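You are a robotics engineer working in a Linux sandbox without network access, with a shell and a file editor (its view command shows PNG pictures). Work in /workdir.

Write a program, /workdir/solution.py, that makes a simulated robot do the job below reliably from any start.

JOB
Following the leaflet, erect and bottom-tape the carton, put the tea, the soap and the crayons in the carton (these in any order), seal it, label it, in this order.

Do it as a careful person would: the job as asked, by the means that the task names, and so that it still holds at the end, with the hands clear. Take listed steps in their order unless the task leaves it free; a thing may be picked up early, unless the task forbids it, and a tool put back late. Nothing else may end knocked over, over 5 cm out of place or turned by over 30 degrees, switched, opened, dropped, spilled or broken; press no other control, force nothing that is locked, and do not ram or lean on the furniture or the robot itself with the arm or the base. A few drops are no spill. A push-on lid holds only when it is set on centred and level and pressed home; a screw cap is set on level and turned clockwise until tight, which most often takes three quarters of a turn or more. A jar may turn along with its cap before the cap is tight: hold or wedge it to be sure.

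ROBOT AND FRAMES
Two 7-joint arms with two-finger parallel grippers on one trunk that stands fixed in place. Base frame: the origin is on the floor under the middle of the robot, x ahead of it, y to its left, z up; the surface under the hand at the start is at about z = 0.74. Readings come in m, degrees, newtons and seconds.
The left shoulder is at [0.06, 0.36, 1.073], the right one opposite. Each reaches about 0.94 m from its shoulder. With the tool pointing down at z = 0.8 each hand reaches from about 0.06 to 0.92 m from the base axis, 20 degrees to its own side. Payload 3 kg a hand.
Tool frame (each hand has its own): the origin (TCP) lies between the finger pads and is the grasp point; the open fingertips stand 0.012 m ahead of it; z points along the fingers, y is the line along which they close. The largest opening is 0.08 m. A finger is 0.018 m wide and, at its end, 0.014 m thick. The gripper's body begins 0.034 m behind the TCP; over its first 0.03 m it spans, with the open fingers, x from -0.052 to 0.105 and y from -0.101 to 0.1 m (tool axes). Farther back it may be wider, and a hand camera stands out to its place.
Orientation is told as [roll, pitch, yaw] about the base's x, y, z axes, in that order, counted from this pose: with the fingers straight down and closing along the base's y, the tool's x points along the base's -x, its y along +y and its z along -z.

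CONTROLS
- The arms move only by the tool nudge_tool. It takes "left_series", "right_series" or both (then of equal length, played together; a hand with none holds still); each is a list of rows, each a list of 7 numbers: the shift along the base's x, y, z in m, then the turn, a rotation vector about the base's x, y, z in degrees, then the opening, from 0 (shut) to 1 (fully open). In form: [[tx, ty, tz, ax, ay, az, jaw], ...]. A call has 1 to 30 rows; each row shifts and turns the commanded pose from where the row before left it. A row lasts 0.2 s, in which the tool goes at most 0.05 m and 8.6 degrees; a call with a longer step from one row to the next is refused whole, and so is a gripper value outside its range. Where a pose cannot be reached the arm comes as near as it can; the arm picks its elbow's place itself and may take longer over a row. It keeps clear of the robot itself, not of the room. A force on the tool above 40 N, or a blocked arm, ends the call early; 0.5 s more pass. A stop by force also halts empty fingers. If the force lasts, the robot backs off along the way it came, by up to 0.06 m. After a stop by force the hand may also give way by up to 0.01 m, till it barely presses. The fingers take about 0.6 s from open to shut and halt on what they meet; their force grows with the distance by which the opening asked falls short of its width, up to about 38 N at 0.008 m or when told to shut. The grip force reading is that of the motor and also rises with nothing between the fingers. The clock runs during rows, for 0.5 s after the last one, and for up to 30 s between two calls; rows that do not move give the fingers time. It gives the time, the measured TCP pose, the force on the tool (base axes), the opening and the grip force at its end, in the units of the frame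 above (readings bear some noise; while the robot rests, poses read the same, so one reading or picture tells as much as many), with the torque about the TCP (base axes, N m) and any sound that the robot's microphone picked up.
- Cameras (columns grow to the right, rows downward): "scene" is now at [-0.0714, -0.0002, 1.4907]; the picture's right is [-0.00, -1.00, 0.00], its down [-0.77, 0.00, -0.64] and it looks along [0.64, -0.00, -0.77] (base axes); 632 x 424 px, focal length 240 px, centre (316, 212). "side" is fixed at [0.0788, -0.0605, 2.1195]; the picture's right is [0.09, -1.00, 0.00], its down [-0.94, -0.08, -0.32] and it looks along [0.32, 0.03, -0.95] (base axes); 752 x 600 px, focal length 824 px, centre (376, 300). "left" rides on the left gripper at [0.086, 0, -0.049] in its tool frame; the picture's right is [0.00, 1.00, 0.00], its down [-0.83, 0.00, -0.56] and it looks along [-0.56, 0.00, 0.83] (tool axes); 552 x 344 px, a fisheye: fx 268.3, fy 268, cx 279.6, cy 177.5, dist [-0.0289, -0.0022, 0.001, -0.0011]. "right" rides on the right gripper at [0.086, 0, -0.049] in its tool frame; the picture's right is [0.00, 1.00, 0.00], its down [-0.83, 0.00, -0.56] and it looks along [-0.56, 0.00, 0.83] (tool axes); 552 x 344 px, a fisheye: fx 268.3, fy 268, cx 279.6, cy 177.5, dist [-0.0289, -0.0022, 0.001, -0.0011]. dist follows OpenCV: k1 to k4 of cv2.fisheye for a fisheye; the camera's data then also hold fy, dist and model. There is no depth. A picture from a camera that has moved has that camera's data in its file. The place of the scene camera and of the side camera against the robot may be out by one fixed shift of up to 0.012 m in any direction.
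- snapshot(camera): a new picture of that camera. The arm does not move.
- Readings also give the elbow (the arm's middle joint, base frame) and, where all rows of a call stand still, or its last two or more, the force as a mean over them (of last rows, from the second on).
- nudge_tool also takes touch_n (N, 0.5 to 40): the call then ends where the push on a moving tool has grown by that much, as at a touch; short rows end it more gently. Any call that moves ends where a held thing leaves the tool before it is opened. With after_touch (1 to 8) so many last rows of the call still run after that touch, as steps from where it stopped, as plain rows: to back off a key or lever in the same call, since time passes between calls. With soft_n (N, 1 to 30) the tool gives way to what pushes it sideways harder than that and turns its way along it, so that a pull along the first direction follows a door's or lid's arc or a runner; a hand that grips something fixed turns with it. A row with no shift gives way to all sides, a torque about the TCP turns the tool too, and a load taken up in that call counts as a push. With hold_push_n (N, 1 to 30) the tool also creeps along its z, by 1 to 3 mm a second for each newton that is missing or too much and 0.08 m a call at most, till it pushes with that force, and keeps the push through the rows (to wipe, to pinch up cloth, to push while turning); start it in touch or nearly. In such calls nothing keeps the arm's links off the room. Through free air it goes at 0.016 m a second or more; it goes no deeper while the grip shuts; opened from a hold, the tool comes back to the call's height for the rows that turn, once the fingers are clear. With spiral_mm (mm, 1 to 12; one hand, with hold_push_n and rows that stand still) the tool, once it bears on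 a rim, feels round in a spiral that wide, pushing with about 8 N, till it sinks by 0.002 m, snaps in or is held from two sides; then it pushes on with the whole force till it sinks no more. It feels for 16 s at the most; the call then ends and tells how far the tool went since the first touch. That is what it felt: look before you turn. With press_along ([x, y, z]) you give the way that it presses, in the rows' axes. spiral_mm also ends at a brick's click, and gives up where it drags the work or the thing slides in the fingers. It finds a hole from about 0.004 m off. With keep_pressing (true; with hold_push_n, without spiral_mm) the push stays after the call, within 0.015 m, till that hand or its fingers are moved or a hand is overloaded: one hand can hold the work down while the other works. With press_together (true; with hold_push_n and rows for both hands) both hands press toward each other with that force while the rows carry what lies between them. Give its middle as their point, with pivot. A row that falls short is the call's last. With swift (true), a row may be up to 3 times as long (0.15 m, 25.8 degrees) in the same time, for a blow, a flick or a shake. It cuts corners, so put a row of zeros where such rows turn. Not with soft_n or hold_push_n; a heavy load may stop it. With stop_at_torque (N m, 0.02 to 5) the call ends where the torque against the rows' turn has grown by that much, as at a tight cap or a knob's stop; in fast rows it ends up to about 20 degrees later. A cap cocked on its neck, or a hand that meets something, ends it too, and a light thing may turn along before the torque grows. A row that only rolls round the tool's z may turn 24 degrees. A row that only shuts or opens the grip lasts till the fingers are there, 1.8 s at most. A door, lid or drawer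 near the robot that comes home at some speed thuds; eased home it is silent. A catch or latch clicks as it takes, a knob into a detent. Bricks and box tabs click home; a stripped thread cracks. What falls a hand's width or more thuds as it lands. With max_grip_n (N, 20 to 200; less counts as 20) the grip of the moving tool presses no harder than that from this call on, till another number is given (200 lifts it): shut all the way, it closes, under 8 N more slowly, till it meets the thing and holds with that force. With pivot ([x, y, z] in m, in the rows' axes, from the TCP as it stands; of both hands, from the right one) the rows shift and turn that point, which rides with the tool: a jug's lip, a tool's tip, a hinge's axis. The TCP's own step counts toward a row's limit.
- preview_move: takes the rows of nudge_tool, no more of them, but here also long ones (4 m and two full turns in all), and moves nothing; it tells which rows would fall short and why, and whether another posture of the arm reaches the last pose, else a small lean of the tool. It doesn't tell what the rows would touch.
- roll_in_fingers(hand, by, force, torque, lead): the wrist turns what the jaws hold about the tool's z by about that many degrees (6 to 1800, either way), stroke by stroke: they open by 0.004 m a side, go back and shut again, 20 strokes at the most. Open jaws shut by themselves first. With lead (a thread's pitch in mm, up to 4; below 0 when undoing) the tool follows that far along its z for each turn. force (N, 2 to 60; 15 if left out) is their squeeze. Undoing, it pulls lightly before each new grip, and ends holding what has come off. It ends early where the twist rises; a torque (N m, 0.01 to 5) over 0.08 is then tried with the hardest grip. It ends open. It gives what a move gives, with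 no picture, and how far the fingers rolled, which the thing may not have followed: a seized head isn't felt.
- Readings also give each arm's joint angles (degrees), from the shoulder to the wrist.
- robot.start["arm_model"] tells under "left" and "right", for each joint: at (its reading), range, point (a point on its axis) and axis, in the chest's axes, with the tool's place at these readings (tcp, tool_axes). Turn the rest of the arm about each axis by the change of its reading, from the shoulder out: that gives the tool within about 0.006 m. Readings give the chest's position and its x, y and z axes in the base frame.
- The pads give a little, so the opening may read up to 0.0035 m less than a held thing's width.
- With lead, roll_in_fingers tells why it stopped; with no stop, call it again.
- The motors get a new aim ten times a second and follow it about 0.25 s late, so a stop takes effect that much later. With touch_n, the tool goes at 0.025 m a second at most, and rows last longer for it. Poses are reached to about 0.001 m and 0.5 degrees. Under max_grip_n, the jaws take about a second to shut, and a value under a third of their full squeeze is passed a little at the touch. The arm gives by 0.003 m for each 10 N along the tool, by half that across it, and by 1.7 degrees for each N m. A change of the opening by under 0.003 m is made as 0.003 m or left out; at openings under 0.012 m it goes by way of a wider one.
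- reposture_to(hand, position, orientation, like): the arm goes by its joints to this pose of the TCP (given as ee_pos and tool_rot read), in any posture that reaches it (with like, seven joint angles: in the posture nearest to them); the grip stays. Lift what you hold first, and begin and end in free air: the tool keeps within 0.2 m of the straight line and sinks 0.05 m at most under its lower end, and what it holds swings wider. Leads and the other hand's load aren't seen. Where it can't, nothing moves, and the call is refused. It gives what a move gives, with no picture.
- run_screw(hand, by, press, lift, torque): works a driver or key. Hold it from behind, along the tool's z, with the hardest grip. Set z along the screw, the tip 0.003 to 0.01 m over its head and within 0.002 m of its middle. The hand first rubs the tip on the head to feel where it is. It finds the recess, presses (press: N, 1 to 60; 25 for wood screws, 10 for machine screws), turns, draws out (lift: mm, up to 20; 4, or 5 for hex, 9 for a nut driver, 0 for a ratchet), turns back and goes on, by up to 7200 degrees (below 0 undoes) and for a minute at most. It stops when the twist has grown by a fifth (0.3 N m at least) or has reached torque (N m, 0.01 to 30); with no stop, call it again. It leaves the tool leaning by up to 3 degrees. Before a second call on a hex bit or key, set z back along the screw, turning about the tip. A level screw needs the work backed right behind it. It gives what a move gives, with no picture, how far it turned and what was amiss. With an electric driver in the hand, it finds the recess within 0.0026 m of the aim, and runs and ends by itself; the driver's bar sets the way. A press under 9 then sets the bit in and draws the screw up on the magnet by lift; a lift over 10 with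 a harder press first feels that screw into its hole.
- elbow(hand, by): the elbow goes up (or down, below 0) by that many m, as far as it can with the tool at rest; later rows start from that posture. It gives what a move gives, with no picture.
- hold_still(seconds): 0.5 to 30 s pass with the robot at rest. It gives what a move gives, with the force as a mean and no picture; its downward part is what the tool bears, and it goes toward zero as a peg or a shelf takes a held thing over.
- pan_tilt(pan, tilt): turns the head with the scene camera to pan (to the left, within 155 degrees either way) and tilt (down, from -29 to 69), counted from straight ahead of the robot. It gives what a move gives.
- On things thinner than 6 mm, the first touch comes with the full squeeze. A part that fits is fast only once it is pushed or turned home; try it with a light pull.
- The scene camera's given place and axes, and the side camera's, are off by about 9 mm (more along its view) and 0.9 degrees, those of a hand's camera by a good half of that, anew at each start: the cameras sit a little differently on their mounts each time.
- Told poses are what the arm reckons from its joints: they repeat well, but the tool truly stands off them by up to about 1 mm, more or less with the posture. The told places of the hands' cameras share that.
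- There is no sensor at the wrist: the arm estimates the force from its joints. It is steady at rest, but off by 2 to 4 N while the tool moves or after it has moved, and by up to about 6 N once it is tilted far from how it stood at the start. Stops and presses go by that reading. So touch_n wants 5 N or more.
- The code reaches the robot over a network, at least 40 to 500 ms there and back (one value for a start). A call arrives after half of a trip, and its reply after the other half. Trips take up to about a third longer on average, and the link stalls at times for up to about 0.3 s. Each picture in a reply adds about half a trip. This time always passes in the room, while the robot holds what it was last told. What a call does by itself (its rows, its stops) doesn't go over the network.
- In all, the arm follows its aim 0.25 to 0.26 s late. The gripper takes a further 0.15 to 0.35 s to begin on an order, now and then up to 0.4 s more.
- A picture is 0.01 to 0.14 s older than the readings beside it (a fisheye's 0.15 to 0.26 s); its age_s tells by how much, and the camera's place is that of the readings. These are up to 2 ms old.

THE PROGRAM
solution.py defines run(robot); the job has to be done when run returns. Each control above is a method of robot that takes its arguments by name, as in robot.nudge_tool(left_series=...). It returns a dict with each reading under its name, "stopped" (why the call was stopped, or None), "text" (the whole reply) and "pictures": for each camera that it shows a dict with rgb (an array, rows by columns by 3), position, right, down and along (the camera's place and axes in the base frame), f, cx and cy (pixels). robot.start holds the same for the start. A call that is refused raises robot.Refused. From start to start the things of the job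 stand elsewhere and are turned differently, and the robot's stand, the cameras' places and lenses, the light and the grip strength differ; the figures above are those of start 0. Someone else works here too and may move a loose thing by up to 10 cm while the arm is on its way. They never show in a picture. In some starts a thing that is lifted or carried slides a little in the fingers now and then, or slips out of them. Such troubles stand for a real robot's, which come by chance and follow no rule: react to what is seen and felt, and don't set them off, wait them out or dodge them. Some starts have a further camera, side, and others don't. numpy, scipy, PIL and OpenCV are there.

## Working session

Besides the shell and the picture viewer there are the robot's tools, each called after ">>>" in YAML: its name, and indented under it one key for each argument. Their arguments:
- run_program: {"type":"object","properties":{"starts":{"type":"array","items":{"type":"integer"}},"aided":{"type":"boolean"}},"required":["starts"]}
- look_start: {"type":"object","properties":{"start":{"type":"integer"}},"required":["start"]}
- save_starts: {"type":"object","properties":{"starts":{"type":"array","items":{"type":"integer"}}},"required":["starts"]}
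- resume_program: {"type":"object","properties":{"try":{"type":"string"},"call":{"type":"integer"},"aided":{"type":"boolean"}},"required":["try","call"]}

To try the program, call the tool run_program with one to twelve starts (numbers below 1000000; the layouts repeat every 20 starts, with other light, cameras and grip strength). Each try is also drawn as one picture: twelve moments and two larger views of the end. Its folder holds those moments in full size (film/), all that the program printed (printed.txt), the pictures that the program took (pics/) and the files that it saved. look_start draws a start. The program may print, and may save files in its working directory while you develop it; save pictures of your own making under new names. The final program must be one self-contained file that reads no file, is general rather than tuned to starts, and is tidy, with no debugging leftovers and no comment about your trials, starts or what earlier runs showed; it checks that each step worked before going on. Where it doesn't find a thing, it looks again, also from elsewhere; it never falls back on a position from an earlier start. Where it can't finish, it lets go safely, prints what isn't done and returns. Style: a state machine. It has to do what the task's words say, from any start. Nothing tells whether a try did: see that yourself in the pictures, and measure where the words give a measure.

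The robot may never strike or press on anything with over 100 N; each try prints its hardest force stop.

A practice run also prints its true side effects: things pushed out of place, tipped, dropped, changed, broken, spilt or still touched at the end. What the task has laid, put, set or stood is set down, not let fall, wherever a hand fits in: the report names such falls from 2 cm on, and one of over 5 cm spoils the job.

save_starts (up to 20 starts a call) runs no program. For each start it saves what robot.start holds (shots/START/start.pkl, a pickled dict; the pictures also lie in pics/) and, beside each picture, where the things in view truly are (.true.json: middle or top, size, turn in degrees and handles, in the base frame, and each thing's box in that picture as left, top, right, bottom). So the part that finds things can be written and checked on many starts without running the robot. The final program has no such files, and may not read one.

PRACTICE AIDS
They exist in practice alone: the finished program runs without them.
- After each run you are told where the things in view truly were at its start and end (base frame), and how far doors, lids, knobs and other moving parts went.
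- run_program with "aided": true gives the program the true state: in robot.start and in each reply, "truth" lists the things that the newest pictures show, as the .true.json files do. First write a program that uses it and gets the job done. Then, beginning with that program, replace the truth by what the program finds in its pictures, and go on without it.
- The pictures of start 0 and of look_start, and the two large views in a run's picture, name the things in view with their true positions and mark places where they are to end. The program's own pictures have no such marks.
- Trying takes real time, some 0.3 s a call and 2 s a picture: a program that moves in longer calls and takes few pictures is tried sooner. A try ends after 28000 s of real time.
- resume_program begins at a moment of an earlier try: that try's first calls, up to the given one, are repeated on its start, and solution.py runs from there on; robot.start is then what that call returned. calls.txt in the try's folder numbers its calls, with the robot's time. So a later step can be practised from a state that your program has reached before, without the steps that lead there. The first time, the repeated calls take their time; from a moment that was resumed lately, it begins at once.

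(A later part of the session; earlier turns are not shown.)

>>> run_program:
  starts: [40,41,44,51,42,46]
  aided: true

```text
start 40: the program ran to its end; ended at 1839 s after 820 calls; force stops 0; side effects: none; picture: runs/070_start40/film.png
truly, at the start (base frame, m): tea middle [0.581, -0.371, 0.77], turned 52.0 degrees; carton inside top [0.425, 0.201, 0.813], turned -102.0 degrees; soap middle [0.509, -0.199, 0.757], turned 20.0 degrees; crayons middle [0.409, -0.327, 0.754], turned -161.0 degrees; return waybill middle [0.69, -0.245, 0.815], turned -68.0 degrees; leaflet middle [0.843, 0.19, 0.873], turned -89.0 degrees; carton left top flap middle [0.556, 0.205, 0.748], turned to 0.0 degrees (shut 90.0, open 0.0); carton front top flap middle [0.553, 0.174, 0.742], turned to 0.0 degrees (shut 90.0, open 0.0); carton left wall middle [0.475, 0.221, 0.748], turned to 2.0 degrees (shut 90.0, open 0.0); carton back top flap middle [0.525, 0.037, 0.751], turned to 0.0 degrees (shut 90.0, open 0.0); red tape gun middle [0.545, 0.414, 0.769], turned 2.0 degrees; carton right top flap middle [0.515, 0.009, 0.744], turned to -0.0 degrees (shut 90.0, open 0.0); label feeder middle [0.714, -0.235, 0.777], turned -68.0 degrees; carton back wall middle [0.44, 0.055, 0.751], turned to 178.0 degrees (shut 90.0, open 0.0); carton left bottom flap middle [0.394, 0.238, 0.748], turned to 0.0 degrees (shut 90.0, open 0.0); carton front bottom flap middle [0.384, 0.21, 0.742], turned to 0.0 degrees (shut 90.0, open 0.0)
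truly, at the end (base frame, m): carton middle [0.477, 0.025, 0.861], turned -178.0 degrees; tea middle [0.581, -0.371, 0.77], turned 52.0 degrees; carton inside top [0.48, -0.047, 0.906], turned -178.0 degrees; soap middle [0.74, -0.39, 0.757], turned 0.0 degrees; crayons middle [0.409, -0.327, 0.754], turned -161.0 degrees; return waybill middle [0.69, -0.245, 0.815], turned -68.0 degrees; carton back bottom flap middle [0.475, -0.083, 0.912], turned to 90.3 degrees (shut 90.0, open 0.0); carton back wall middle [0.477, -0.119, 0.861], turned to 92.6 degrees (shut 90.0, open 0.0); carton right bottom flap middle [0.411, -0.051, 0.908], turned to 90.0 degrees (shut 90.0, open 0.0); carton left bottom flap middle [0.543, -0.043, 0.908], turned to 90.0 degrees (shut 90.0, open 0.0); carton front bottom flap middle [0.479, -0.01, 0.912], turned to 90.3 degrees (shut 90.0, open 0.0); carton right wall middle [0.375, -0.051, 0.861], turned to 87.4 degrees (shut 90.0, open 0.0); carton left wall middle [0.579, -0.043, 0.861], turned to 87.4 degrees (shut 90.0, open 0.0); carton back top flap middle [0.477, -0.118, 0.775], turned to 0.4 degrees (shut 90.0, open 0.0); red tape gun middle [0.56, 0.422, 0.769], turned 2.0 degrees
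truly, parts that move: carton left top flap turns from 90 (shut) to 0 (open) degrees: 0 at the start, -0.9 to 0 on the way, -0.5 at the end; carton front top flap turns from 90 (shut) to 0 (open) degrees: 0 at the start, 0 to 2.7 on the way, 1.2 at the end; carton left wall turns from 90 (shut) to 0 (open) degrees: 2 at the start, 2 to 135 on the way, 87.4 at the end; carton back top flap turns from 90 (shut) to 0 (open) degrees: 0 at the start, -0.4 to 5.9 on the way, 0.4 at the end; carton right top flap turns from 90 (shut) to 0 (open) degrees: -0 at the start, -0 to 0.3 on the way, 0.2 at the end; carton back wall turns from 90 (shut) to 0 (open) degrees: 178 at the start, 45 to 178 on the way, 92.6 at the end; carton left bottom flap turns from 90 (shut) to 0 (open) degrees: 0 at the start, 0 to 111.9 on the way, 90 at the end; carton front bottom flap turns from 90 (shut) to 0 (open) degrees: 0 at the start, -79.6 to 91 on the way, 90.3 at the end
Not done: tape the bottom, pack the tea, pack the soap, pack the crayons, tape the top, label the carton

start 41: the program ran to its end; ended at 1632 s after 864 calls; force stops 0; side effects: none; picture: runs/070_start41/film.png
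truly, at the start (base frame, m): tea middle [0.42, -0.2, 0.77], turned -17.0 degrees; carton inside top [0.413, 0.143, 0.813], turned -105.0 degrees; soap middle [0.334, -0.178, 0.757], turned 11.0 degrees; crayons middle [0.365, -0.383, 0.754], turned 88.0 degrees; return waybill middle [0.541, -0.239, 0.815], turned -119.0 degrees; label feeder middle [0.564, -0.252, 0.777], turned -119.0 degrees; carton left top flap middle [0.544, 0.139, 0.748], turned to 0.0 degrees (shut 90.0, open 0.0); carton front top flap middle [0.54, 0.109, 0.742], turned to 0.0 degrees (shut 90.0, open 0.0); carton left wall middle [0.464, 0.161, 0.748], turned to 2.0 degrees (shut 90.0, open 0.0); leaflet middle [0.765, 0.065, 0.873], turned -88.0 degrees; carton left bottom flap middle [0.385, 0.182, 0.748], turned to 0.0 degrees (shut 90.0, open 0.0); carton back top flap middle [0.504, -0.026, 0.751], turned to 0.0 degrees (shut 90.0, open 0.0); carton front bottom flap middle [0.373, 0.154, 0.742], turned to 0.0 degrees (shut 90.0, open 0.0); carton back wall middle [0.42, -0.004, 0.751], turned to 178.0 degrees (shut 90.0, open 0.0); carton right top flap middle [0.492, -0.054, 0.744], turned to -0.0 degrees (shut 90.0, open 0.0); red tape gun middle [0.485, 0.408, 0.769], turned 4.0 degrees
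truly, at the end (base frame, m): carton middle [0.37, 0.01, 0.861], turned -174.0 degrees; tea middle [0.51, -0.37, 0.77], turned -30.0 degrees; carton inside top [0.377, -0.062, 0.906], turned -174.0 degrees; soap middle [0.64, -0.39, 0.757], turned 30.0 degrees; crayons middle [0.365, -0.383, 0.754], turned 88.0 degrees; return waybill middle [0.541, -0.239, 0.815], turned -119.0 degrees; carton back bottom flap middle [0.374, -0.098, 0.912], turned to 90.3 degrees (shut 90.0, open 0.0); carton back wall middle [0.378, -0.134, 0.861], turned to 92.6 degrees (shut 90.0, open 0.0); carton left bottom flap middle [0.439, -0.054, 0.908], turned to 90.0 degrees (shut 90.0, open 0.0); carton right bottom flap middle [0.308, -0.07, 0.908], turned to 90.0 degrees (shut 90.0, open 0.0); carton front bottom flap middle [0.373, -0.026, 0.912], turned to 90.3 degrees (shut 90.0, open 0.0); carton left wall middle [0.475, -0.052, 0.861], turned to 87.4 degrees (shut 90.0, open 0.0); label feeder middle [0.564, -0.252, 0.777], turned -119.0 degrees; carton right wall middle [0.272, -0.072, 0.861], turned to 87.4 degrees (shut 90.0, open 0.0); red tape gun middle [0.5, 0.434, 0.769], turned 2.0 degrees; carton back top flap middle [0.378, -0.133, 0.775], turned to 0.8 degrees (shut 90.0, open 0.0)
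truly, parts that move: carton left top flap turns from 90 (shut) to 0 (open) degrees: 0 at the start, -1.3 to 0 on the way, -0.8 at the end; carton front top flap turns from 90 (shut) to 0 (open) degrees: 0 at the start, 0 to 2.5 on the way, 1.1 at the end; carton left wall turns from 90 (shut) to 0 (open) degrees: 2 at the start, 2 to 135 on the way, 87.4 at the end; carton left bottom flap turns from 90 (shut) to 0 (open) degrees: 0 at the start, 0 to 112.8 on the way, 90 at the end; carton back top flap turns from 90 (shut) to 0 (open) degrees: 0 at the start, -0.4 to 5.3 on the way, 0.8 at the end; carton front bottom flap turns from 90 (shut) to 0 (open) degrees: 0 at the start, -79 to 91 on the way, 90.3 at the end; carton back wall turns from 90 (shut) to 0 (open) degrees: 178 at the start, 45 to 178 on the way, 92.6 at the end; carton right top flap turns from 90 (shut) to 0 (open) degrees: -0 at the start, -0 to 0.1 on the way, 0 at the end
Not done: tape the bottom, pack the tea, pack the soap, pack the crayons, tape the top, label the carton

start 44: the program ran to its end; ended at 1190 s after 704 calls; force stops 0; side effects: none; picture: runs/070_start44/film.png
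truly, at the start (base frame, m): carton middle [0.559, 0.389, 0.742], turned 0.0 degrees; tea middle [0.534, 0.15, 0.77], turned 125.0 degrees; carton inside top [0.559, 0.345, 0.813], turned 0.0 degrees; soap middle [0.57, 0.039, 0.757], turned -109.0 degrees; crayons middle [0.454, -0.15, 0.754], turned 48.0 degrees; return waybill middle [0.602, -0.144, 0.815], turned -65.0 degrees; carton left top flap middle [0.528, 0.472, 0.748], turned to 0.0 degrees (shut 90.0, open 0.0); carton front top flap middle [0.558, 0.476, 0.742], turned to 0.0 degrees (shut 90.0, open 0.0); carton left wall middle [0.528, 0.389, 0.748], turned to 2.0 degrees (shut 90.0, open 0.0); carton left bottom flap middle [0.529, 0.307, 0.748], turned to 0.0 degrees (shut 90.0, open 0.0); label feeder middle [0.626, -0.133, 0.777], turned -65.0 degrees; carton front bottom flap middle [0.559, 0.303, 0.742], turned to 0.0 degrees (shut 90.0, open 0.0); carton back top flap middle [0.698, 0.477, 0.751], turned to 0.0 degrees (shut 90.0, open 0.0); red tape gun middle [0.648, 0.632, 0.769], turned 2.0 degrees; carton back wall middle [0.698, 0.39, 0.751], turned to 178.0 degrees (shut 90.0, open 0.0); carton back bottom flap middle [0.699, 0.304, 0.751], turned to 0.0 degrees (shut 90.0, open 0.0)
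truly, at the end (base frame, m): carton middle [0.55, 0.208, 0.861], turned 174.0 degrees; tea middle [0.751, -0.22, 0.77], turned 90.0 degrees; carton inside top [0.543, 0.137, 0.906], turned 174.0 degrees; soap middle [0.45, -0.24, 0.757], turned -90.0 degrees; crayons middle [0.454, -0.15, 0.754], turned 48.0 degrees; return waybill middle [0.602, -0.144, 0.815], turned -65.0 degrees
truly, parts that move: carton left top flap turns from 90 (shut) to 0 (open) degrees: 0 at the start, -0.9 to 0 on the way, -0.7 at the end; carton front top flap turns from 90 (shut) to 0 (open) degrees: 0 at the start, 0 to 3.3 on the way, 1.4 at the end; carton left wall turns from 90 (shut) to 0 (open) degrees: 2 at the start, 2 to 135 on the way, 87.3 at the end; carton left bottom flap turns from 90 (shut) to 0 (open) degrees: 0 at the start, 0 to 110.7 on the way, 90 at the end; carton front bottom flap turns from 90 (shut) to 0 (open) degrees: 0 at the start, -78.6 to 90.9 on the way, 90.3 at the end; carton back top flap turns from 90 (shut) to 0 (open) degrees: 0 at the start, -1 to 5.1 on the way, 0.8 at the end; carton back wall turns from 90 (shut) to 0 (open) degrees: 178 at the start, 45 to 178 on the way, 92.7 at the end; carton back bottom flap turns from 90 (shut) to 0 (open) degrees: 0 at the start, -80.2 to 90.4 on the way, 90.3 at the end
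make_room: the soap has been moved
make_room: stopped in row 5 (right hand): the held thing left the tool; the commanded pose is now the measured one
tape: there is nothing under the left hand
take_gun: stopped in row 11 (left hand): the held thing left the tool; the commanded pose is now the measured one
take_gun: stopped in row 8 (left hand): the held thing left the tool; the commanded pose is now the measured one
check_gun: the tape gun is not to be seen
check_gun: the tape gun is not to be seen
check_gun: the tape gun is not to be seen
check_gun: the tape gun is not to be seen
Not done: tape the bottom, pack the tea, pack the soap, pack the crayons, tape the top, label the carton

start 51: the program ran to its end; ended at 1303 s after 731 calls; force stops 0; side effects: none; picture: runs/070_start51/film.png
truly, at the start (base frame, m): tea middle [0.57, 0.043, 0.77], turned 74.0 degrees; carton inside top [0.509, 0.436, 0.813], turned -124.0 degrees; soap middle [0.445, -0.042, 0.757], turned -42.0 degrees; crayons middle [0.564, -0.207, 0.754], turned -105.0 degrees; return waybill middle [0.586, -0.089, 0.815], turned -92.0 degrees; label feeder middle [0.613, -0.089, 0.777], turned -92.0 degrees; carton back bottom flap middle [0.396, 0.344, 0.751], turned to 0.0 degrees (shut 90.0, open 0.0); carton right bottom flap middle [0.382, 0.317, 0.744], turned to -0.0 degrees (shut 90.0, open 0.0); carton front bottom flap middle [0.474, 0.46, 0.742], turned to 0.0 degrees (shut 90.0, open 0.0); carton back wall middle [0.467, 0.295, 0.751], turned to 178.0 degrees (shut 90.0, open 0.0); carton left bottom flap middle [0.494, 0.482, 0.748], turned to 0.0 degrees (shut 90.0, open 0.0); carton right wall middle [0.45, 0.27, 0.744], turned to 2.0 degrees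 (shut 90.0, open 0.0); carton left wall middle [0.563, 0.436, 0.748], turned to 2.0 degrees (shut 90.0, open 0.0); carton back top flap middle [0.539, 0.247, 0.751], turned to 0.0 degrees (shut 90.0, open 0.0); carton right top flap middle [0.519, 0.224, 0.744], turned to -0.0 degrees (shut 90.0, open 0.0); carton front top flap middle [0.617, 0.363, 0.742], turned to 0.0 degrees (shut 90.0, open 0.0)
truly, at the end (base frame, m): carton middle [0.461, 0.304, 0.861], turned 176.0 degrees; tea middle [0.45, -0.15, 0.77], turned 90.0 degrees; carton inside top [0.457, 0.232, 0.906], turned 176.0 degrees; soap middle [0.731, -0.198, 0.757], turned 0.0 degrees; crayons middle [0.564, -0.207, 0.754], turned -105.0 degrees; return waybill middle [0.586, -0.089, 0.815], turned -92.0 degrees; carton front bottom flap middle [0.459, 0.268, 0.912], turned to 90.3 degrees (shut 90.0, open 0.0); red tape gun middle [0.595, 0.641, 0.769], turned -9.0 degrees; carton right bottom flap middle [0.387, 0.235, 0.908], turned to 90.0 degrees (shut 90.0, open 0.0); carton left bottom flap middle [0.519, 0.23, 0.908], turned to 90.0 degrees (shut 90.0, open 0.0)
truly, parts that move: carton back bottom flap turns from 90 (shut) to 0 (open) degrees: 0 at the start, -80.6 to 90.6 on the way, 90.3 at the end; carton right bottom flap turns from 90 (shut) to 0 (open) degrees: -0 at the start, -0 to 107.4 on the way, 90 at the end; carton front bottom flap turns from 90 (shut) to 0 (open) degrees: 0 at the start, -77.8 to 91 on the way, 90.3 at the end; carton back wall turns from 90 (shut) to 0 (open) degrees: 178 at the start, 45 to 178 on the way, 92.7 at the end; carton left bottom flap turns from 90 (shut) to 0 (open) degrees: 0 at the start, 0 to 112 on the way, 90 at the end; carton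 right wall turns from 90 (shut) to 0 (open) degrees: 2 at the start, 2 to 135 on the way, 87.3 at the end; carton left wall turns from 90 (shut) to 0 (open) degrees: 2 at the start, 2 to 135 on the way, 87.3 at the end; carton back top flap turns from 90 (shut) to 0 (open) degrees: 0 at the start, -0.3 to 6.9 on the way, 0.7 at the end
tape: the left hand cannot reach its pose
tape: the left hand cannot reach its pose
tape: the left hand cannot reach its pose
tape: the left hand cannot reach its pose
take_gun: stopped in row 9 (left hand): the held thing left the tool; the commanded pose is now the measured one
tape: the left hand cannot reach its pose
Not done: tape the bottom, pack the tea, pack the soap, pack the crayons, tape the top, label the carton

start 42: the program ran to its end; ended at 1186 s after 657 calls; force stops 8, the hardest at 51 N; side effects: none; picture: runs/070_start42/film.png
truly, at the start (base frame, m): tea middle [0.558, -0.021, 0.77], turned -33.0 degrees; carton inside top [0.51, 0.291, 0.813], turned -132.0 degrees; soap middle [0.382, -0.026, 0.757], turned -80.0 degrees; crayons middle [0.375, -0.27, 0.754], turned 69.0 degrees; return waybill middle [0.513, -0.205, 0.815], turned -69.0 degrees; label feeder middle [0.538, -0.195, 0.777], turned -69.0 degrees; carton left bottom flap middle [0.502, 0.339, 0.748], turned to 0.0 degrees (shut 90.0, open 0.0); carton left wall middle [0.563, 0.284, 0.748], turned to 2.0 degrees (shut 90.0, open 0.0); carton front bottom flap middle [0.479, 0.319, 0.742], turned to 0.0 degrees (shut 90.0, open 0.0); red tape gun middle [0.596, 0.525, 0.769], turned 2.0 degrees; carton left top flap middle [0.625, 0.229, 0.748], turned to 0.0 degrees (shut 90.0, open 0.0); carton front top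 flap middle [0.607, 0.204, 0.742], turned to 0.0 degrees (shut 90.0, open 0.0); carton back bottom flap middle [0.385, 0.215, 0.751], turned to 0.0 degrees (shut 90.0, open 0.0); carton back wall middle [0.45, 0.157, 0.751], turned to 178.0 degrees (shut 90.0, open 0.0); carton right bottom flap middle [0.368, 0.19, 0.744], turned to -0.0 degrees (shut 90.0, open 0.0); carton back top flap middle [0.514, 0.1, 0.751], turned to 0.0 degrees (shut 90.0, open 0.0)
truly, at the end (base frame, m): carton middle [0.455, 0.244, 0.861], turned 153.0 degrees; tea middle [0.671, -0.15, 0.77], turned -90.0 degrees; carton inside top [0.423, 0.18, 0.906], turned 153.0 degrees; soap middle [0.651, -0.299, 0.757], turned 30.0 degrees; crayons middle [0.375, -0.27, 0.754], turned 69.0 degrees; return waybill middle [0.513, -0.205, 0.815], turned -69.0 degrees; label feeder middle [0.538, -0.195, 0.777], turned -69.0 degrees; carton front bottom flap middle [0.439, 0.212, 0.912], turned to 90.2 degrees (shut 90.0, open 0.0)
truly, parts that move: carton left bottom flap turns from 90 (shut) to 0 (open) degrees: 0 at the start, 0 to 114.2 on the way, 89.9 at the end; carton left wall turns from 90 (shut) to 0 (open) degrees: 2 at the start, 2 to 135 on the way, 87.6 at the end; carton front bottom flap turns from 90 (shut) to 0 (open) degrees: 0 at the start, -78.4 to 91 on the way, 90.2 at the end; carton left top flap turns from 90 (shut) to 0 (open) degrees: 0 at the start, -0.6 to 0 on the way, -0.5 at the end; carton front top flap turns from 90 (shut) to 0 (open) degrees: 0 at the start, 0 to 3.1 on the way, 1.3 at the end; carton back bottom flap turns from 90 (shut) to 0 (open) degrees: 0 at the start, -80.1 to 90.6 on the way, 90.2 at the end; carton back wall turns from 90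 (shut) to 0 (open) degrees: 178 at the start, 45 to 178 on the way, 92.4 at the end; carton right bottom flap turns from 90 (shut) to 0 (open) degrees: -0 at the start, -0 to 106.5 on the way, 89.9 at the end
take_gun: stopped in row 10 (left hand): the held thing left the tool; the commanded pose is now the measured one
place_tube: stopped in row 4 (left hand): the force on the tool passed its limit at 40 N (the readings are from after the stop); the commanded pose is now the measured one
place_tube: stopped in row 4 (left hand): the force on the tool passed its limit at 40 N (the readings are from after the stop); the commanded pose is now the measured one
place_tube: stopped in row 4 (left hand): the force on the tool passed its limit at 40 N (the readings are from after the stop); the commanded pose is now the measured one
place_tube: stopped in row 4 (left hand): the force on the tool passed its limit at 40 N (the readings are from after the stop); the commanded pose is now the measured one
place_tube: stopped in row 4 (left hand): the force on the tool passed its limit at 40 N (the readings are from after the stop); the commanded pose is now the measured one
place_tube: stopped in row 4 (left hand): the force on the tool passed its limit at 40 N (the readings are from after the stop); the commanded pose is now the measured one
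place_tube: stopped in row 4 (left hand): the force on the tool passed its limit at 51 N (the readings are from after the stop); the commanded pose is now the measured one
place_tube: stopped in row 4 (left hand): the force on the tool passed its limit at 40 N (the readings are from after the stop); the commanded pose is now the measured one
Not done: tape the bottom, pack the tea, pack the soap, pack the crayons, tape the top, label the carton

start 46: the program ran to its end; ended at 1446 s after 754 calls; force stops 0; side effects: none; picture: runs/070_start46/film.png
truly, at the start (base frame, m): tea middle [0.306, -0.112, 0.77], turned 101.0 degrees; carton inside top [0.393, 0.232, 0.813], turned -111.0 degrees; soap middle [0.299, -0.223, 0.757], turned -1.0 degrees; crayons middle [0.378, -0.338, 0.754], turned 12.0 degrees; return waybill middle [0.505, -0.139, 0.815], turned -93.0 degrees; label feeder middle [0.532, -0.14, 0.777], turned -93.0 degrees; carton left wall middle [0.446, 0.244, 0.748], turned to 2.0 degrees (shut 90.0, open 0.0); carton left top flap middle [0.522, 0.214, 0.748], turned to 0.0 degrees (shut 90.0, open 0.0); red tape gun middle [0.458, 0.442, 0.769], turned -1.0 degrees; carton right top flap middle [0.449, 0.027, 0.744], turned to -0.0 degrees (shut 90.0, open 0.0); carton front top flap middle [0.515, 0.184, 0.742], turned to 0.0 degrees (shut 90.0, open 0.0); carton back top flap middle [0.464, 0.054, 0.751], turned to 0.0 degrees (shut 90.0, open 0.0); carton left bottom flap middle [0.369, 0.274, 0.748], turned to 0.0 degrees (shut 90.0, open 0.0); carton front bottom flap middle [0.354, 0.247, 0.742], turned to 0.0 degrees (shut 90.0, open 0.0); carton right wall middle [0.373, 0.057, 0.744], turned to 2.0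 degrees (shut 90.0, open 0.0); carton back wall middle [0.384, 0.085, 0.751], turned to 178.0 degrees (shut 90.0, open 0.0)
truly, at the end (base frame, m): carton middle [0.433, 0.197, 0.861], turned 163.0 degrees; tea middle [0.45, -0.27, 0.77], turned -150.0 degrees; carton inside top [0.412, 0.128, 0.906], turned 163.0 degrees; soap middle [0.299, -0.223, 0.757], turned -1.0 degrees; crayons middle [0.378, -0.338, 0.754], turned 12.0 degrees; return waybill middle [0.505, -0.139, 0.815], turned -93.0 degrees; red tape gun middle [0.462, 0.454, 0.769], turned -1.0 degrees; label feeder middle [0.532, -0.14, 0.777], turned -93.0 degrees
truly, parts that move: carton left wall turns from 90 (shut) to 0 (open) degrees: 2 at the start, 2 to 135 on the way, 87.6 at the end; carton left top flap turns from 90 (shut) to 0 (open) degrees: 0 at the start, -0.7 to 0 on the way, -0.5 at the end; carton right top flap turns from 90 (shut) to 0 (open) degrees: -0 at the start, -0 to 0.4 on the way, 0.3 at the end; carton front top flap turns from 90 (shut) to 0 (open) degrees: 0 at the start, 0 to 3.6 on the way, 1 at the end; carton back top flap turns from 90 (shut) to 0 (open) degrees: 0 at the start, -0.6 to 4.8 on the way, 0.7 at the end; carton left bottom flap turns from 90 (shut) to 0 (open) degrees: 0 at the start, 0 to 112.8 on the way, 90 at the end; carton front bottom flap turns from 90 (shut) to 0 (open) degrees: 0 at the start, -78.9 to 91 on the way, 90.3 at the end; carton right wall turns from 90 (shut) to 0 (open) degrees: 2 at the start, 2 to 135 on the way, 87.6 at the end
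tape: the left hand cannot reach its pose
tape: the left hand cannot reach its pose
tape: the left hand cannot reach its pose
tape: the left hand cannot reach its pose
tape: the left hand cannot reach its pose
Not done: tape the bottom, pack the tea, pack the soap, pack the crayons, tape the top, label the carton
```

```bash
cd /workdir; bash S 070
```

```text
# 070_start40 real 1673 cpu 118: mroo mroo lout lout sup squ ptub spr fend fend fsid tgun tap rgun tgun tap rgun tgun tap rgun tgun tap rgun tgun tap rgun tgun tap rgun tgun tap rgun tgun tap rgun tgun tap rgun gup 
  251    see carton  472 -46 2.2 88 88 88 64 60  ERR -0.1 0.7 0.3 0.2 -2.0 -2.0 -27 -31 (0.92, 0.5, 46683, True) (0.88, 0.55, 47276, True)
  271    see carton  472 -46 2.5 87 88 88 49 59  ERR -0.4 0.7 0.5 -0.5 -2.0 -2.0 -41 -31 (0.89, 0.65, 26109, True)
  322    see carton  472 -46 2.2 87 88 88 64 60  ERR -0.5 0.7 0.3 -0.0 -2.0 -2.0 -27 -30 (0.92, 0.52, 47311, True) (0.88, 0.55, 47674, True)
  342    see carton  472 -46 2.5 87 88 88 50 60  ERR -0.5 0.7 0.5 -0.3 -2.0 -2.0 -41 -30 (0.89, 0.66, 26175, True)
  394    see carton  473 -46 2.5 87 88 88 64 60  ERR -0.0 0.9 0.2 -0.0 -2.0 -2.0 -27 -31 (0.92, 0.52, 47368, True) (0.89, 0.57, 48099, True)
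  414    see carton  473 -46 2.5 87 88 88 49 60  ERR -0.3 0.7 0.2 -0.5 -2.0 -2.0 -41 -31 (0.9, 0.66, 26182, True)
  464    see carton  474 -46 2.5 87 88 88 64 60  ERR -0.3 1.2 0.5 -0.0 -2.0 -2.0 -27 -31 (0.92, 0.51, 47078, True) (0.89, 0.56, 47980, True)
  484    see carton  474 -46 2.8 87 88 88 50 60  ERR -0.3 1.2 0.8 -0.5 -2.0 -2.0 -41 -30 (0.9, 0.65, 26165, True)
  533    see carton  474 -47 2.5 88 88 88 64 60  ERR -0.5 0.7 0.2 0.5 -2.0 -2.0 -27 -31 (0.92, 0.51, 47054, True) (0.88, 0.56, 47815, True)
  553    see carton  475 -47 2.8 86 88 88 49 60  ERR -0.0 0.7 0.5 -0.8 -2.0 -2.0 -41 -31 (0.89, 0.65, 26060, True)
  603    see carton  475 -47 2.5 88 88 88 64 60  ERR -0.5 0.7 0.2 0.2 -2.0 -2.0 -27 -31 (0.92, 0.51, 46774, True) (0.89, 0.56, 47603, True)
  623    see carton  475 -47 2.8 86 88 88 49 59  ERR -0.5 0.3 0.5 -0.8 -2.0 -2.0 -41 -31 (0.89, 0.65, 26062, True)
  673    see carton  475 -47 2.5 88 88 88 64 60  ERR -0.8 0.3 0.5 0.1 -2.0 -2.0 -26 -30 (0.92, 0.5, 46694, True) (0.89, 0.56, 47587, True)
  693    see carton  475 -47 2.8 87 88 88 49 60  ERR -0.8 0.3 0.8 -0.7 -2.0 -2.0 -41 -30 (0.9, 0.65, 26108, True)
  742    see carton  476 -46 2.5 88 88 88 64 60  ERR -0.6 0.5 0.5 0.1 -2.0 -2.0 -27 -30 (0.93, 0.51, 47133, True) (0.89, 0.56, 47940, True)
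  762    see carton  476 -47 2.8 87 88 88 49 60  ERR -0.6 0.3 0.8 -0.4 -2.0 -2.0 -41 -31 (0.89, 0.66, 26159, True)
  810    see carton  477 -47 2.5 88 88 88 64 60  ERR -0.4 0.7 0.3 0.3 -2.0 -2.0 -26 -30 (0.93, 0.51, 46769, True) (0.89, 0.56, 47604, True)
  820 !! Not done: tape the bottom, pack the tea, pack the soap, pack the crayons, tape the top, label the carton
   f1 g100 g100 g100 g100 g100 g100 g100 g100 g100
# 070_start41 real 1548 cpu 122: mroo mroo mroo lout lout sup squ ptub spr fend fend fsid tgun tap rgun tgun tap rgun tgun tap rgun tgun tap rgun tgun tap rgun tgun tap rgun tgun tap rgun tgun tap rgun tgun tap rgun gup 
  273    see carton  375 -66 2.0 86 88 88 64 60  ERR -0.1 0.0 0.0 -0.8 -2.0 -2.0 -26 -30 (0.89, 0.43, 46393, True) (0.87, 0.5, 48599, True)
  293    see carton  371 -66 2.0 90 88 88 62 60  ERR -3.1 -0.3 0.0 2.2 -2.0 -2.0 -29 -30 (0.94, 0.62, 28450, True)
  345    see carton  374 -65 3.0 86 88 88 63 62  ERR -0.2 0.0 -0.1 -1.0 -2.0 -2.0 -27 -28 (0.9, 0.44, 47007, True) (0.88, 0.5, 48617, True)
  365    see carton  374 -65 3.2 87 88 88 50 62  ERR -0.2 0.0 0.2 -0.5 -2.0 -2.0 -40 -28 (0.94, 0.65, 28923, True)
  418    see carton  375 -65 3.0 87 88 88 62 62  ERR -0.0 0.0 -0.1 -0.5 -2.0 -2.0 -28 -28 (0.9, 0.44, 47233, True) (0.88, 0.51, 49068, True)
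  438    see carton  375 -65 3.2 86 88 88 50 62  ERR 0.4 0.0 0.1 -1.0 -2.0 -2.0 -40 -28 (0.94, 0.64, 28945, True)
  491    see carton  374 -64 3.5 87 88 88 62 61  ERR -0.3 0.0 -0.2 -0.5 -2.0 -2.0 -29 -29 (0.9, 0.44, 47036, True) (0.88, 0.52, 49261, True)
  511    see carton  374 -64 3.8 87 88 88 50 62  ERR -1.1 0.1 0.1 -0.0 -2.0 -2.0 -40 -29 (0.95, 0.63, 28882, True)
  563    see carton  374 -64 4.0 86 88 88 63 62  ERR -0.5 0.1 -0.2 -1.0 -2.0 -2.0 -27 -29 (0.9, 0.44, 47318, True) (0.88, 0.5, 49228, True)
  583    see carton  374 -64 4.2 86 88 88 50 62  ERR -0.0 0.1 0.0 -1.0 -2.0 -2.0 -40 -28 (0.95, 0.64, 28916, True)
  636    see carton  374 -64 4.2 87 88 88 62 62  ERR -0.2 -0.1 -0.3 -0.5 -2.0 -2.0 -28 -28 (0.89, 0.44, 46843, True) (0.87, 0.49, 48250, True)
  655    see carton  375 -64 4.2 86 88 88 50 62  ERR 0.3 -0.1 -0.3 -0.8 -2.0 -2.0 -40 -28 (0.95, 0.64, 28825, True)
  708    see carton  373 -63 5.2 86 88 88 62 63  ERR -0.4 0.2 0.2 -0.9 -2.0 -2.0 -28 -27 (0.89, 0.44, 46920, True) (0.87, 0.52, 49053, True)
  728    see carton  373 -63 5.5 87 88 88 50 63  ERR -0.9 0.2 0.4 -0.4 -2.0 -2.0 -40 -27 (0.95, 0.66, 29167, True)
  781    see carton  374 -63 5.5 87 88 88 63 62  ERR -0.0 0.0 0.2 -0.4 -2.0 -2.0 -27 -28 (0.89, 0.46, 47368, True) (0.87, 0.53, 49498, True)
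  801    see carton  374 -63 5.8 87 88 88 50 63  ERR -0.0 0.0 0.4 -0.4 -2.0 -2.0 -40 -27 (0.95, 0.66, 29183, True)
  854    see carton  374 -62 5.8 87 88 88 61 63  ERR -0.3 0.2 0.1 -0.4 -2.0 -2.0 -29 -27 (0.89, 0.46, 47666, True) (0.87, 0.53, 49649, True)
  864 !! Not done: tape the bottom, pack the tea, pack the soap, pack the crayons, tape the top, label the carton
   f0 g100 g100 g100 g100 g100 g100 g100 g100 g100
# 070_start42 real 1034 cpu 118: mroo mroo mroo lout lout sup squ ptub spr fend fend fsid tgun tap rgun tgun tap rgun tgun tap rgun tgun tap rgun tgun rec ptub rec ptub rec ptub rec ptub rec ptub rec ptub rec ptub rec ptub rec gup 
  273    see carton  430 241 -10 88 88 88 52 72  ERR -0.8 0.5 0.2 -0.1 -2.0 -2.0 -39 -19 (0.94, 0.52, 48441, True) (0.91, 0.59, 49766, True)
  293    see carton  430 240 -10 88 88 88 52 66  ERR -0.8 -0.5 0.4 -0.1 -2.0 -2.0 -39 -25 (0.9, 0.67, 24929, True)
  344    see carton  429 244 -7.0 86 88 88 58 72  ERR -1.3 0.1 0.3 -1.1 -2.0 -2.0 -32 -19 (0.95, 0.52, 48690, True) (0.92, 0.59, 50409, True)
  364    see carton  429 244 -7.0 86 88 88 62 66  ERR -1.3 -0.4 0.3 -1.1 -2.0 -2.0 -29 -24 (0.9, 0.66, 24921, True)
  414    see carton  431 244 -6.8 86 88 88 60 66  ERR -2.1 -0.2 0.0 -1.1 -2.0 -2.0 -31 -24 (0.95, 0.5, 47677, True) (0.92, 0.56, 48902, True)
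  434    see carton  430 243 -6.8 86 88 88 51 65  ERR -3.2 -1.0 0.0 -2.1 -2.0 -2.0 -39 -25 (0.91, 0.67, 25155, True)
  485    see carton  432 244 -6.5 86 88 88 60 66  ERR -1.9 -0.1 -0.0 -1.3 -2.0 -2.0 -31 -24 (0.95, 0.52, 48574, True) (0.92, 0.57, 49448, True)
  501 !! take_gun: stopped in row 10 (left hand): the held thing left the tool; the commanded pose is now the measured one
  527    see carton  422 198 -26 88 88 88 54 70  ERR -0.6 0.7 -0.2 0.2 -2.0 -2.0 -36 -20 (0.91, 0.53, 49177, True) (0.92, 0.53, 49400, True)
  533 !! place_tube: stopped in row 4 (left hand): the force on the tool passed its limit at 40 N (the readings are from after the stop); the commanded pose is now the me
  542    see carton  422 196 -26 88 88 88 54 70  ERR -0.9 0.6 -0.1 0.2 -2.0 -2.0 -37 -20 (0.92, 0.54, 49749, True)
  548 !! place_tube: stopped in row 4 (left hand): the force on the tool passed its limit at 40 N (the readings are from after the stop); the commanded pose is now the me
  557    see carton  422 193 -26 88 88 88 54 70  ERR -0.4 0.3 -0.1 0.2 -1.9 -1.9 -37 -20 (0.92, 0.54, 49823, True)
  563 !! place_tube: stopped in row 4 (left hand): the force on the tool passed its limit at 40 N (the readings are from after the stop); the commanded pose is now the me
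  572    see carton  422 191 -26 88 88 88 54 70  ERR -0.6 0.2 0.4 0.2 -1.9 -1.9 -37 -20 (0.92, 0.53, 49768, True)
  578 !! place_tube: stopped in row 4 (left hand): the force on the tool passed its limit at 40 N (the readings are from after the stop); the commanded pose is now the me
  587    see carton  422 191 -26 88 88 88 54 70  ERR -0.9 0.0 0.6 0.2 -1.9 -1.9 -37 -20 (0.92, 0.53, 49530, True)
  593 !! place_tube: stopped in row 4 (left hand): the force on the tool passed its limit at 40 N (the readings are from after the stop); the commanded pose is now the me
  602    see carton  422 189 -26 88 88 88 54 70  ERR -0.8 -0.1 -0.1 0.2 -1.9 -1.9 -36 -20 (0.92, 0.54, 49901, True)
  608 !! place_tube: stopped in row 4 (left hand): the force on the tool passed its limit at 40 N (the readings are from after the stop); the commanded pose is now the me
  617    see carton  423 187 -26 88 88 88 54 70  ERR -0.8 -0.1 0.4 0.2 -1.9 -1.9 -37 -20 (0.92, 0.52, 49314, True)
  623 !! place_tube: stopped in row 4 (left hand): the force on the tool passed its limit at 51 N (the readings are from after the stop); the commanded pose is now the me
  632    see carton  419 183 -27 88 88 88 53 70  ERR -0.7 0.1 0.1 0.4 -1.9 -1.9 -37 -20 (0.92, 0.51, 49100, True)
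  638 !! place_tube: stopped in row 4 (left hand): the force on the tool passed its limit at 40 N (the readings are from after the stop); the commanded pose is now the me
  647    see carton  419 181 -27 88 88 88 54 70  ERR -0.7 0.1 0.1 0.4 -1.9 -1.9 -37 -20 (0.92, 0.52, 49174, True)
  657 !! Not done: tape the bottom, pack the tea, pack the soap, pack the crayons, tape the top, label the carton
   f5 g100 g100 g100 g100 g100
# 070_start44 real 1039 cpu 124: mroo mroo rec mroo rec mroo mroo lout lout lout sup squ ptub spr fend fend fsid tgun tap rgun tgun tap rec rgun tgun tap rgun tgun rec tgun rec rec rec rec rec gup 
  53 !! make_room: the soap has been moved
  77 !! make_room: stopped in row 5 (right hand): the held thing left the tool; the commanded pose is now the measured one
  328    see carton  500 145 -7.2 87 88 88 51 64  ERR -1.5 -0.3 0.1 -0.2 -2.0 -2.0 -39 -27 (0.91, 0.52, 47139, True) (0.86, 0.57, 47501, True)
  348    see carton  499 146 -7.2 86 88 88 51 65  ERR -2.3 0.1 0.1 -1.2 -2.0 -2.0 -39 -25 (0.91, 0.66, 24231, True)
  352    see slip  4.9 22 37  ERR -11 -9 -1.5 (0.51, 0.45, 2937, True)
  371 !! tape: there is nothing under the left hand
  411    see carton  538 136 -6.2 86 88 88 50 62  ERR -0.9 -0.7 -0.0 -0.7 -2.0 -2.0 -40 -28 (0.94, 0.51, 45852, True) (0.9, 0.54, 45992, True)
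  433    see carton  536 136 -6.2 85 88 88 50 64  ERR -2.9 -0.5 -0.0 -2.2 -2.0 -2.0 -40 -27 (0.91, 0.67, 24306, True)
  484    see carton  538 136 -6.0 87 88 88 51 62  ERR -1.6 -0.4 0.2 -0.0 -2.0 -2.0 -39 -28 (0.94, 0.52, 47150, True) (0.89, 0.55, 47168, True)
  500 !! take_gun: stopped in row 11 (left hand): the held thing left the tool; the commanded pose is now the measured one
  520    see carton  539 136 -6.0 87 88 88 51 62  ERR -1.1 -0.4 0.2 -0.0 -2.0 -2.0 -39 -28 (0.9, 0.54, 46993, True)
  536 !! take_gun: stopped in row 8 (left hand): the held thing left the tool; the commanded pose is now the measured one
  574    see gun FAILED [(-0.06, 0.07, -553, False), (-0.43, 0.17, -1676, False), (-0.27, 0.17, -1589, False), (-0.35, 0.06, -1942, False), (-0.47, 0.09, -1295, False), (
  574 !! check_gun: the tape gun is not to be seen
  613    see gun FAILED [(-0.02, 0.05, -527, False), (-0.43, 0.17, -1715, False), (-0.24, 0.15, -1625, False), (-0.36, 0.06, -1927, False), (-0.51, 0.11, -1245, False), (
  613 !! check_gun: the tape gun is not to be seen
  652    see gun FAILED [(-0.01, 0.05, -538, False), (-0.44, 0.18, -1687, False), (-0.14, 0.4, 915, False), (-0.35, 0.06, -1906, False), (-0.51, 0.1, -1257, False), (-0.5
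  652 !! check_gun: the tape gun is not to be seen
  691    see gun FAILED [(0.42, 0.04, 64, False), (-0.43, 0.18, -1621, False), (-0.11, 0.49, 1861, False), (-0.37, 0.07, -1984, False), (-0.47, 0.1, -1276, False), (-0.56
  691 !! check_gun: the tape gun is not to be seen
  704 !! Not done: tape the bottom, pack the tea, pack the soap, pack the crayons, tape the top, label the carton
   f0 f4 g100 g100 g100 g100 g100 g100
# 070_start46 real 1344 cpu 124: mroo mroo lout lout sup squ ptub spr fend fend fsid tgun tap rgun tgun tap rec rgun tgun tap rgun tgun tap rec rgun tgun tap rec rgun tgun tap rgun tgun tap rec rgun tgun tap rec rgun tgun tap rgun gup 
  262    see carton  409 137 -18 88 88 88 53 71  ERR 0.0 1.6 0.6 -0.1 -2.0 -2.0 -37 -19 (0.96, 0.44, 45640, True) (0.93, 0.56, 48686, True)
  282    see carton  409 135 -18 87 88 88 53 68  ERR 0.3 -0.1 0.6 -0.6 -2.0 -2.0 -37 -22 (0.92, 0.71, 24719, True)
  295 !! tape: the left hand cannot reach its pose
  317    see carton  409 137 -18 87 88 88 53 71  ERR -0.4 1.2 0.4 -0.3 -2.0 -2.0 -37 -19 (0.96, 0.46, 45892, True) (0.93, 0.56, 48692, True)
  337    see carton  409 136 -18 87 88 88 52 68  ERR -0.9 -0.3 0.4 -0.6 -2.0 -2.0 -38 -23 (0.93, 0.7, 24674, True)
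  388    see carton  409 140 -18 88 88 88 53 71  ERR -0.1 1.6 -0.0 0.4 -2.0 -2.0 -37 -19 (0.96, 0.46, 46192, True) (0.94, 0.56, 49115, True)
  408    see carton  409 138 -17 87 88 88 52 68  ERR -0.1 0.1 0.5 -0.8 -2.0 -2.0 -38 -22 (0.93, 0.71, 24718, True)
  421 !! tape: the left hand cannot reach its pose
  443    see carton  410 135 -18 88 88 88 52 72  ERR -0.7 1.8 -0.0 0.2 -2.0 -2.0 -38 -19 (0.96, 0.45, 45762, True) (0.93, 0.57, 48871, True)
  463    see carton  410 134 -17 87 88 88 52 67  ERR -1.2 0.3 0.5 -0.6 -2.0 -2.0 -38 -23 (0.92, 0.7, 24711, True)
  476 !! tape: the left hand cannot reach its pose
  498    see carton  411 131 -18 88 88 88 52 71  ERR 0.2 1.4 0.1 0.2 -2.0 -2.0 -38 -19 (0.96, 0.45, 45680, True) (0.93, 0.55, 48487, True)
  518    see carton  410 130 -18 88 88 88 52 68  ERR -0.9 0.2 0.6 -0.1 -2.0 -2.0 -38 -22 (0.93, 0.69, 24816, True)
  568    see carton  410 133 -18 88 88 88 52 71  ERR 0.1 1.6 -0.0 0.4 -2.0 -2.0 -38 -19 (0.96, 0.46, 46144, True) (0.93, 0.56, 48816, True)
  588    see carton  410 131 -17 87 88 88 52 68  ERR 0.0 -0.4 0.2 -0.8 -2.0 -2.0 -38 -23 (0.92, 0.71, 24713, True)
  600 !! tape: the left hand cannot reach its pose
  622    see carton  409 131 -18 88 88 88 52 71  ERR 0.4 1.5 -0.0 0.2 -2.0 -2.0 -38 -19 (0.96, 0.45, 45627, True) (0.93, 0.55, 48388, True)
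  642    see carton  409 130 -18 87 88 88 52 68  ERR 0.4 -0.0 0.2 -0.6 -2.0 -2.0 -38 -23 (0.92, 0.7, 24823, True)
  654 !! tape: the left hand cannot reach its pose
  676    see carton  408 130 -19 88 88 88 52 71  ERR 0.0 1.6 0.1 0.2 -2.0 -2.0 -38 -19 (0.96, 0.44, 45656, True) (0.93, 0.55, 48550, True)
  696    see carton  407 128 -18 87 88 88 52 68  ERR -0.1 -0.2 0.4 -0.6 -2.0 -2.0 -38 -23 (0.93, 0.71, 24937, True)
  744    see carton  409 130 -17 88 88 88 53 71  ERR 0.1 2.1 0.2 0.2 -2.0 -2.0 -37 -19 (0.96, 0.44, 45427, True) (0.93, 0.55, 48278, True)
  754 !! Not done: tape the bottom, pack the tea, pack the soap, pack the crayons, tape the top, label the carton
   f0 g100 g100 g100 g100 g100 g100 g100 g100 g100
# 070_start51 real 1201 cpu 117: mroo mroo mroo lout lout sup squ ptub spr fend fend fsid tgun tap rgun tgun tap rgun tgun tap rec rgun tgun tap rec rgun tgun tap rec rgun tgun tap rgun tgun tap rec rgun tgun rec tgun tap rec rgun gup 
  140    see carton  441 250 -9 86 -0.5 0.0 -1.5 -18  ERR -1.0 -1.0 0.4 -0.9 -0.5 0.0 -1.5 8.5 (0.92, 0.4, 59311, True)
  272    see carton  434 249 -6.0 86 88 88 60 63  ERR -1.9 0.1 0.2 -1.0 -2.0 -2.0 -30 -27 (0.93, 0.53, 47224, True) (0.9, 0.58, 48242, True)
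  292    see carton  433 248 -6.2 86 88 88 50 64  ERR -2.9 -0.2 -0.0 -1.8 -2.0 -2.0 -40 -27 (0.93, 0.66, 24852, True)
  342    see carton  434 252 -3.5 86 88 88 60 64  ERR -1.1 -0.0 0.2 -0.8 -2.0 -2.0 -30 -27 (0.93, 0.52, 47434, True) (0.9, 0.57, 48108, True)
  362    see carton  433 252 -3.5 86 88 88 50 63  ERR -1.6 -0.4 0.2 -0.8 -2.0 -2.0 -40 -27 (0.92, 0.65, 24607, True)
  375 !! tape: the left hand cannot reach its pose
  397    see carton  437 246 -4.2 86 88 88 62 63  ERR -1.3 0.5 -0.0 -0.8 -2.0 -2.0 -28 -27 (0.92, 0.52, 46542, True) (0.89, 0.57, 47436, True)
  416    see carton  437 246 -4.0 86 88 88 50 60  ERR -1.3 -0.3 0.2 -1.0 -2.0 -2.0 -41 -30 (0.91, 0.66, 25103, True)
  430 !! tape: the left hand cannot reach its pose
  452    see carton  442 241 -4.5 87 88 88 62 62  ERR -1.4 -0.1 0.3 -0.5 -2.0 -2.0 -28 -29 (0.92, 0.53, 46734, True) (0.89, 0.57, 47353, True)
  472    see carton  442 241 -4.2 86 88 88 50 62  ERR -1.5 -0.6 0.5 -0.7 -2.0 -2.0 -41 -28 (0.92, 0.65, 25065, True)
  486 !! tape: the left hand cannot reach its pose
  508    see carton  446 237 -4.8 86 88 88 62 63  ERR -1.0 0.1 0.3 -0.7 -2.0 -2.0 -28 -27 (0.92, 0.52, 46667, True) (0.89, 0.57, 47511, True)
  528    see carton  446 236 -4.8 86 88 88 50 62  ERR -0.9 -0.5 0.3 -0.7 -2.0 -2.0 -40 -28 (0.92, 0.66, 25154, True)
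  579    see carton  447 238 -2.2 86 88 88 62 62  ERR -1.3 0.1 0.3 -0.8 -2.0 -2.0 -28 -28 (0.93, 0.52, 47007, True) (0.89, 0.57, 47758, True)
  599    see carton  446 238 -2.2 86 88 88 50 62  ERR -1.6 -0.4 0.3 -0.8 -2.0 -2.0 -40 -29 (0.91, 0.66, 25054, True)
  613 !! tape: the left hand cannot reach its pose
  635    see carton  448 237 -2.5 86 88 88 62 62  ERR -1.5 -0.1 0.3 -0.8 -2.0 -2.0 -28 -28 (0.92, 0.52, 46655, True) (0.88, 0.58, 47498, True)
  650 !! take_gun: stopped in row 9 (left hand): the held thing left the tool; the commanded pose is now the measured one
  665    see carton  448 237 -2.5 86 88 88 62 63  ERR -1.5 -0.1 0.3 -0.8 -2.0 -2.0 -28 -27 (0.88, 0.59, 47953, True)
  685    see carton  448 236 -2.5 86 88 88 50 62  ERR -1.2 -0.6 0.3 -1.0 -2.0 -2.0 -40 -28 (0.93, 0.65, 25164, True)
  699 !! tape: the left hand cannot reach its pose
  721    see carton  452 232 -3.8 86 88 88 62 62  ERR -1.5 0.1 -0.1 -0.8 -2.0 -2.0 -28 -28 (0.92, 0.52, 46285, True) (0.88, 0.57, 47274, True)
  731 !! Not done: tape the bottom, pack the tea, pack the soap, pack the crayons, tape the top, label the carton
   f2 g100 g100 g100 g100 g100 g100 g100 g100 g100
```

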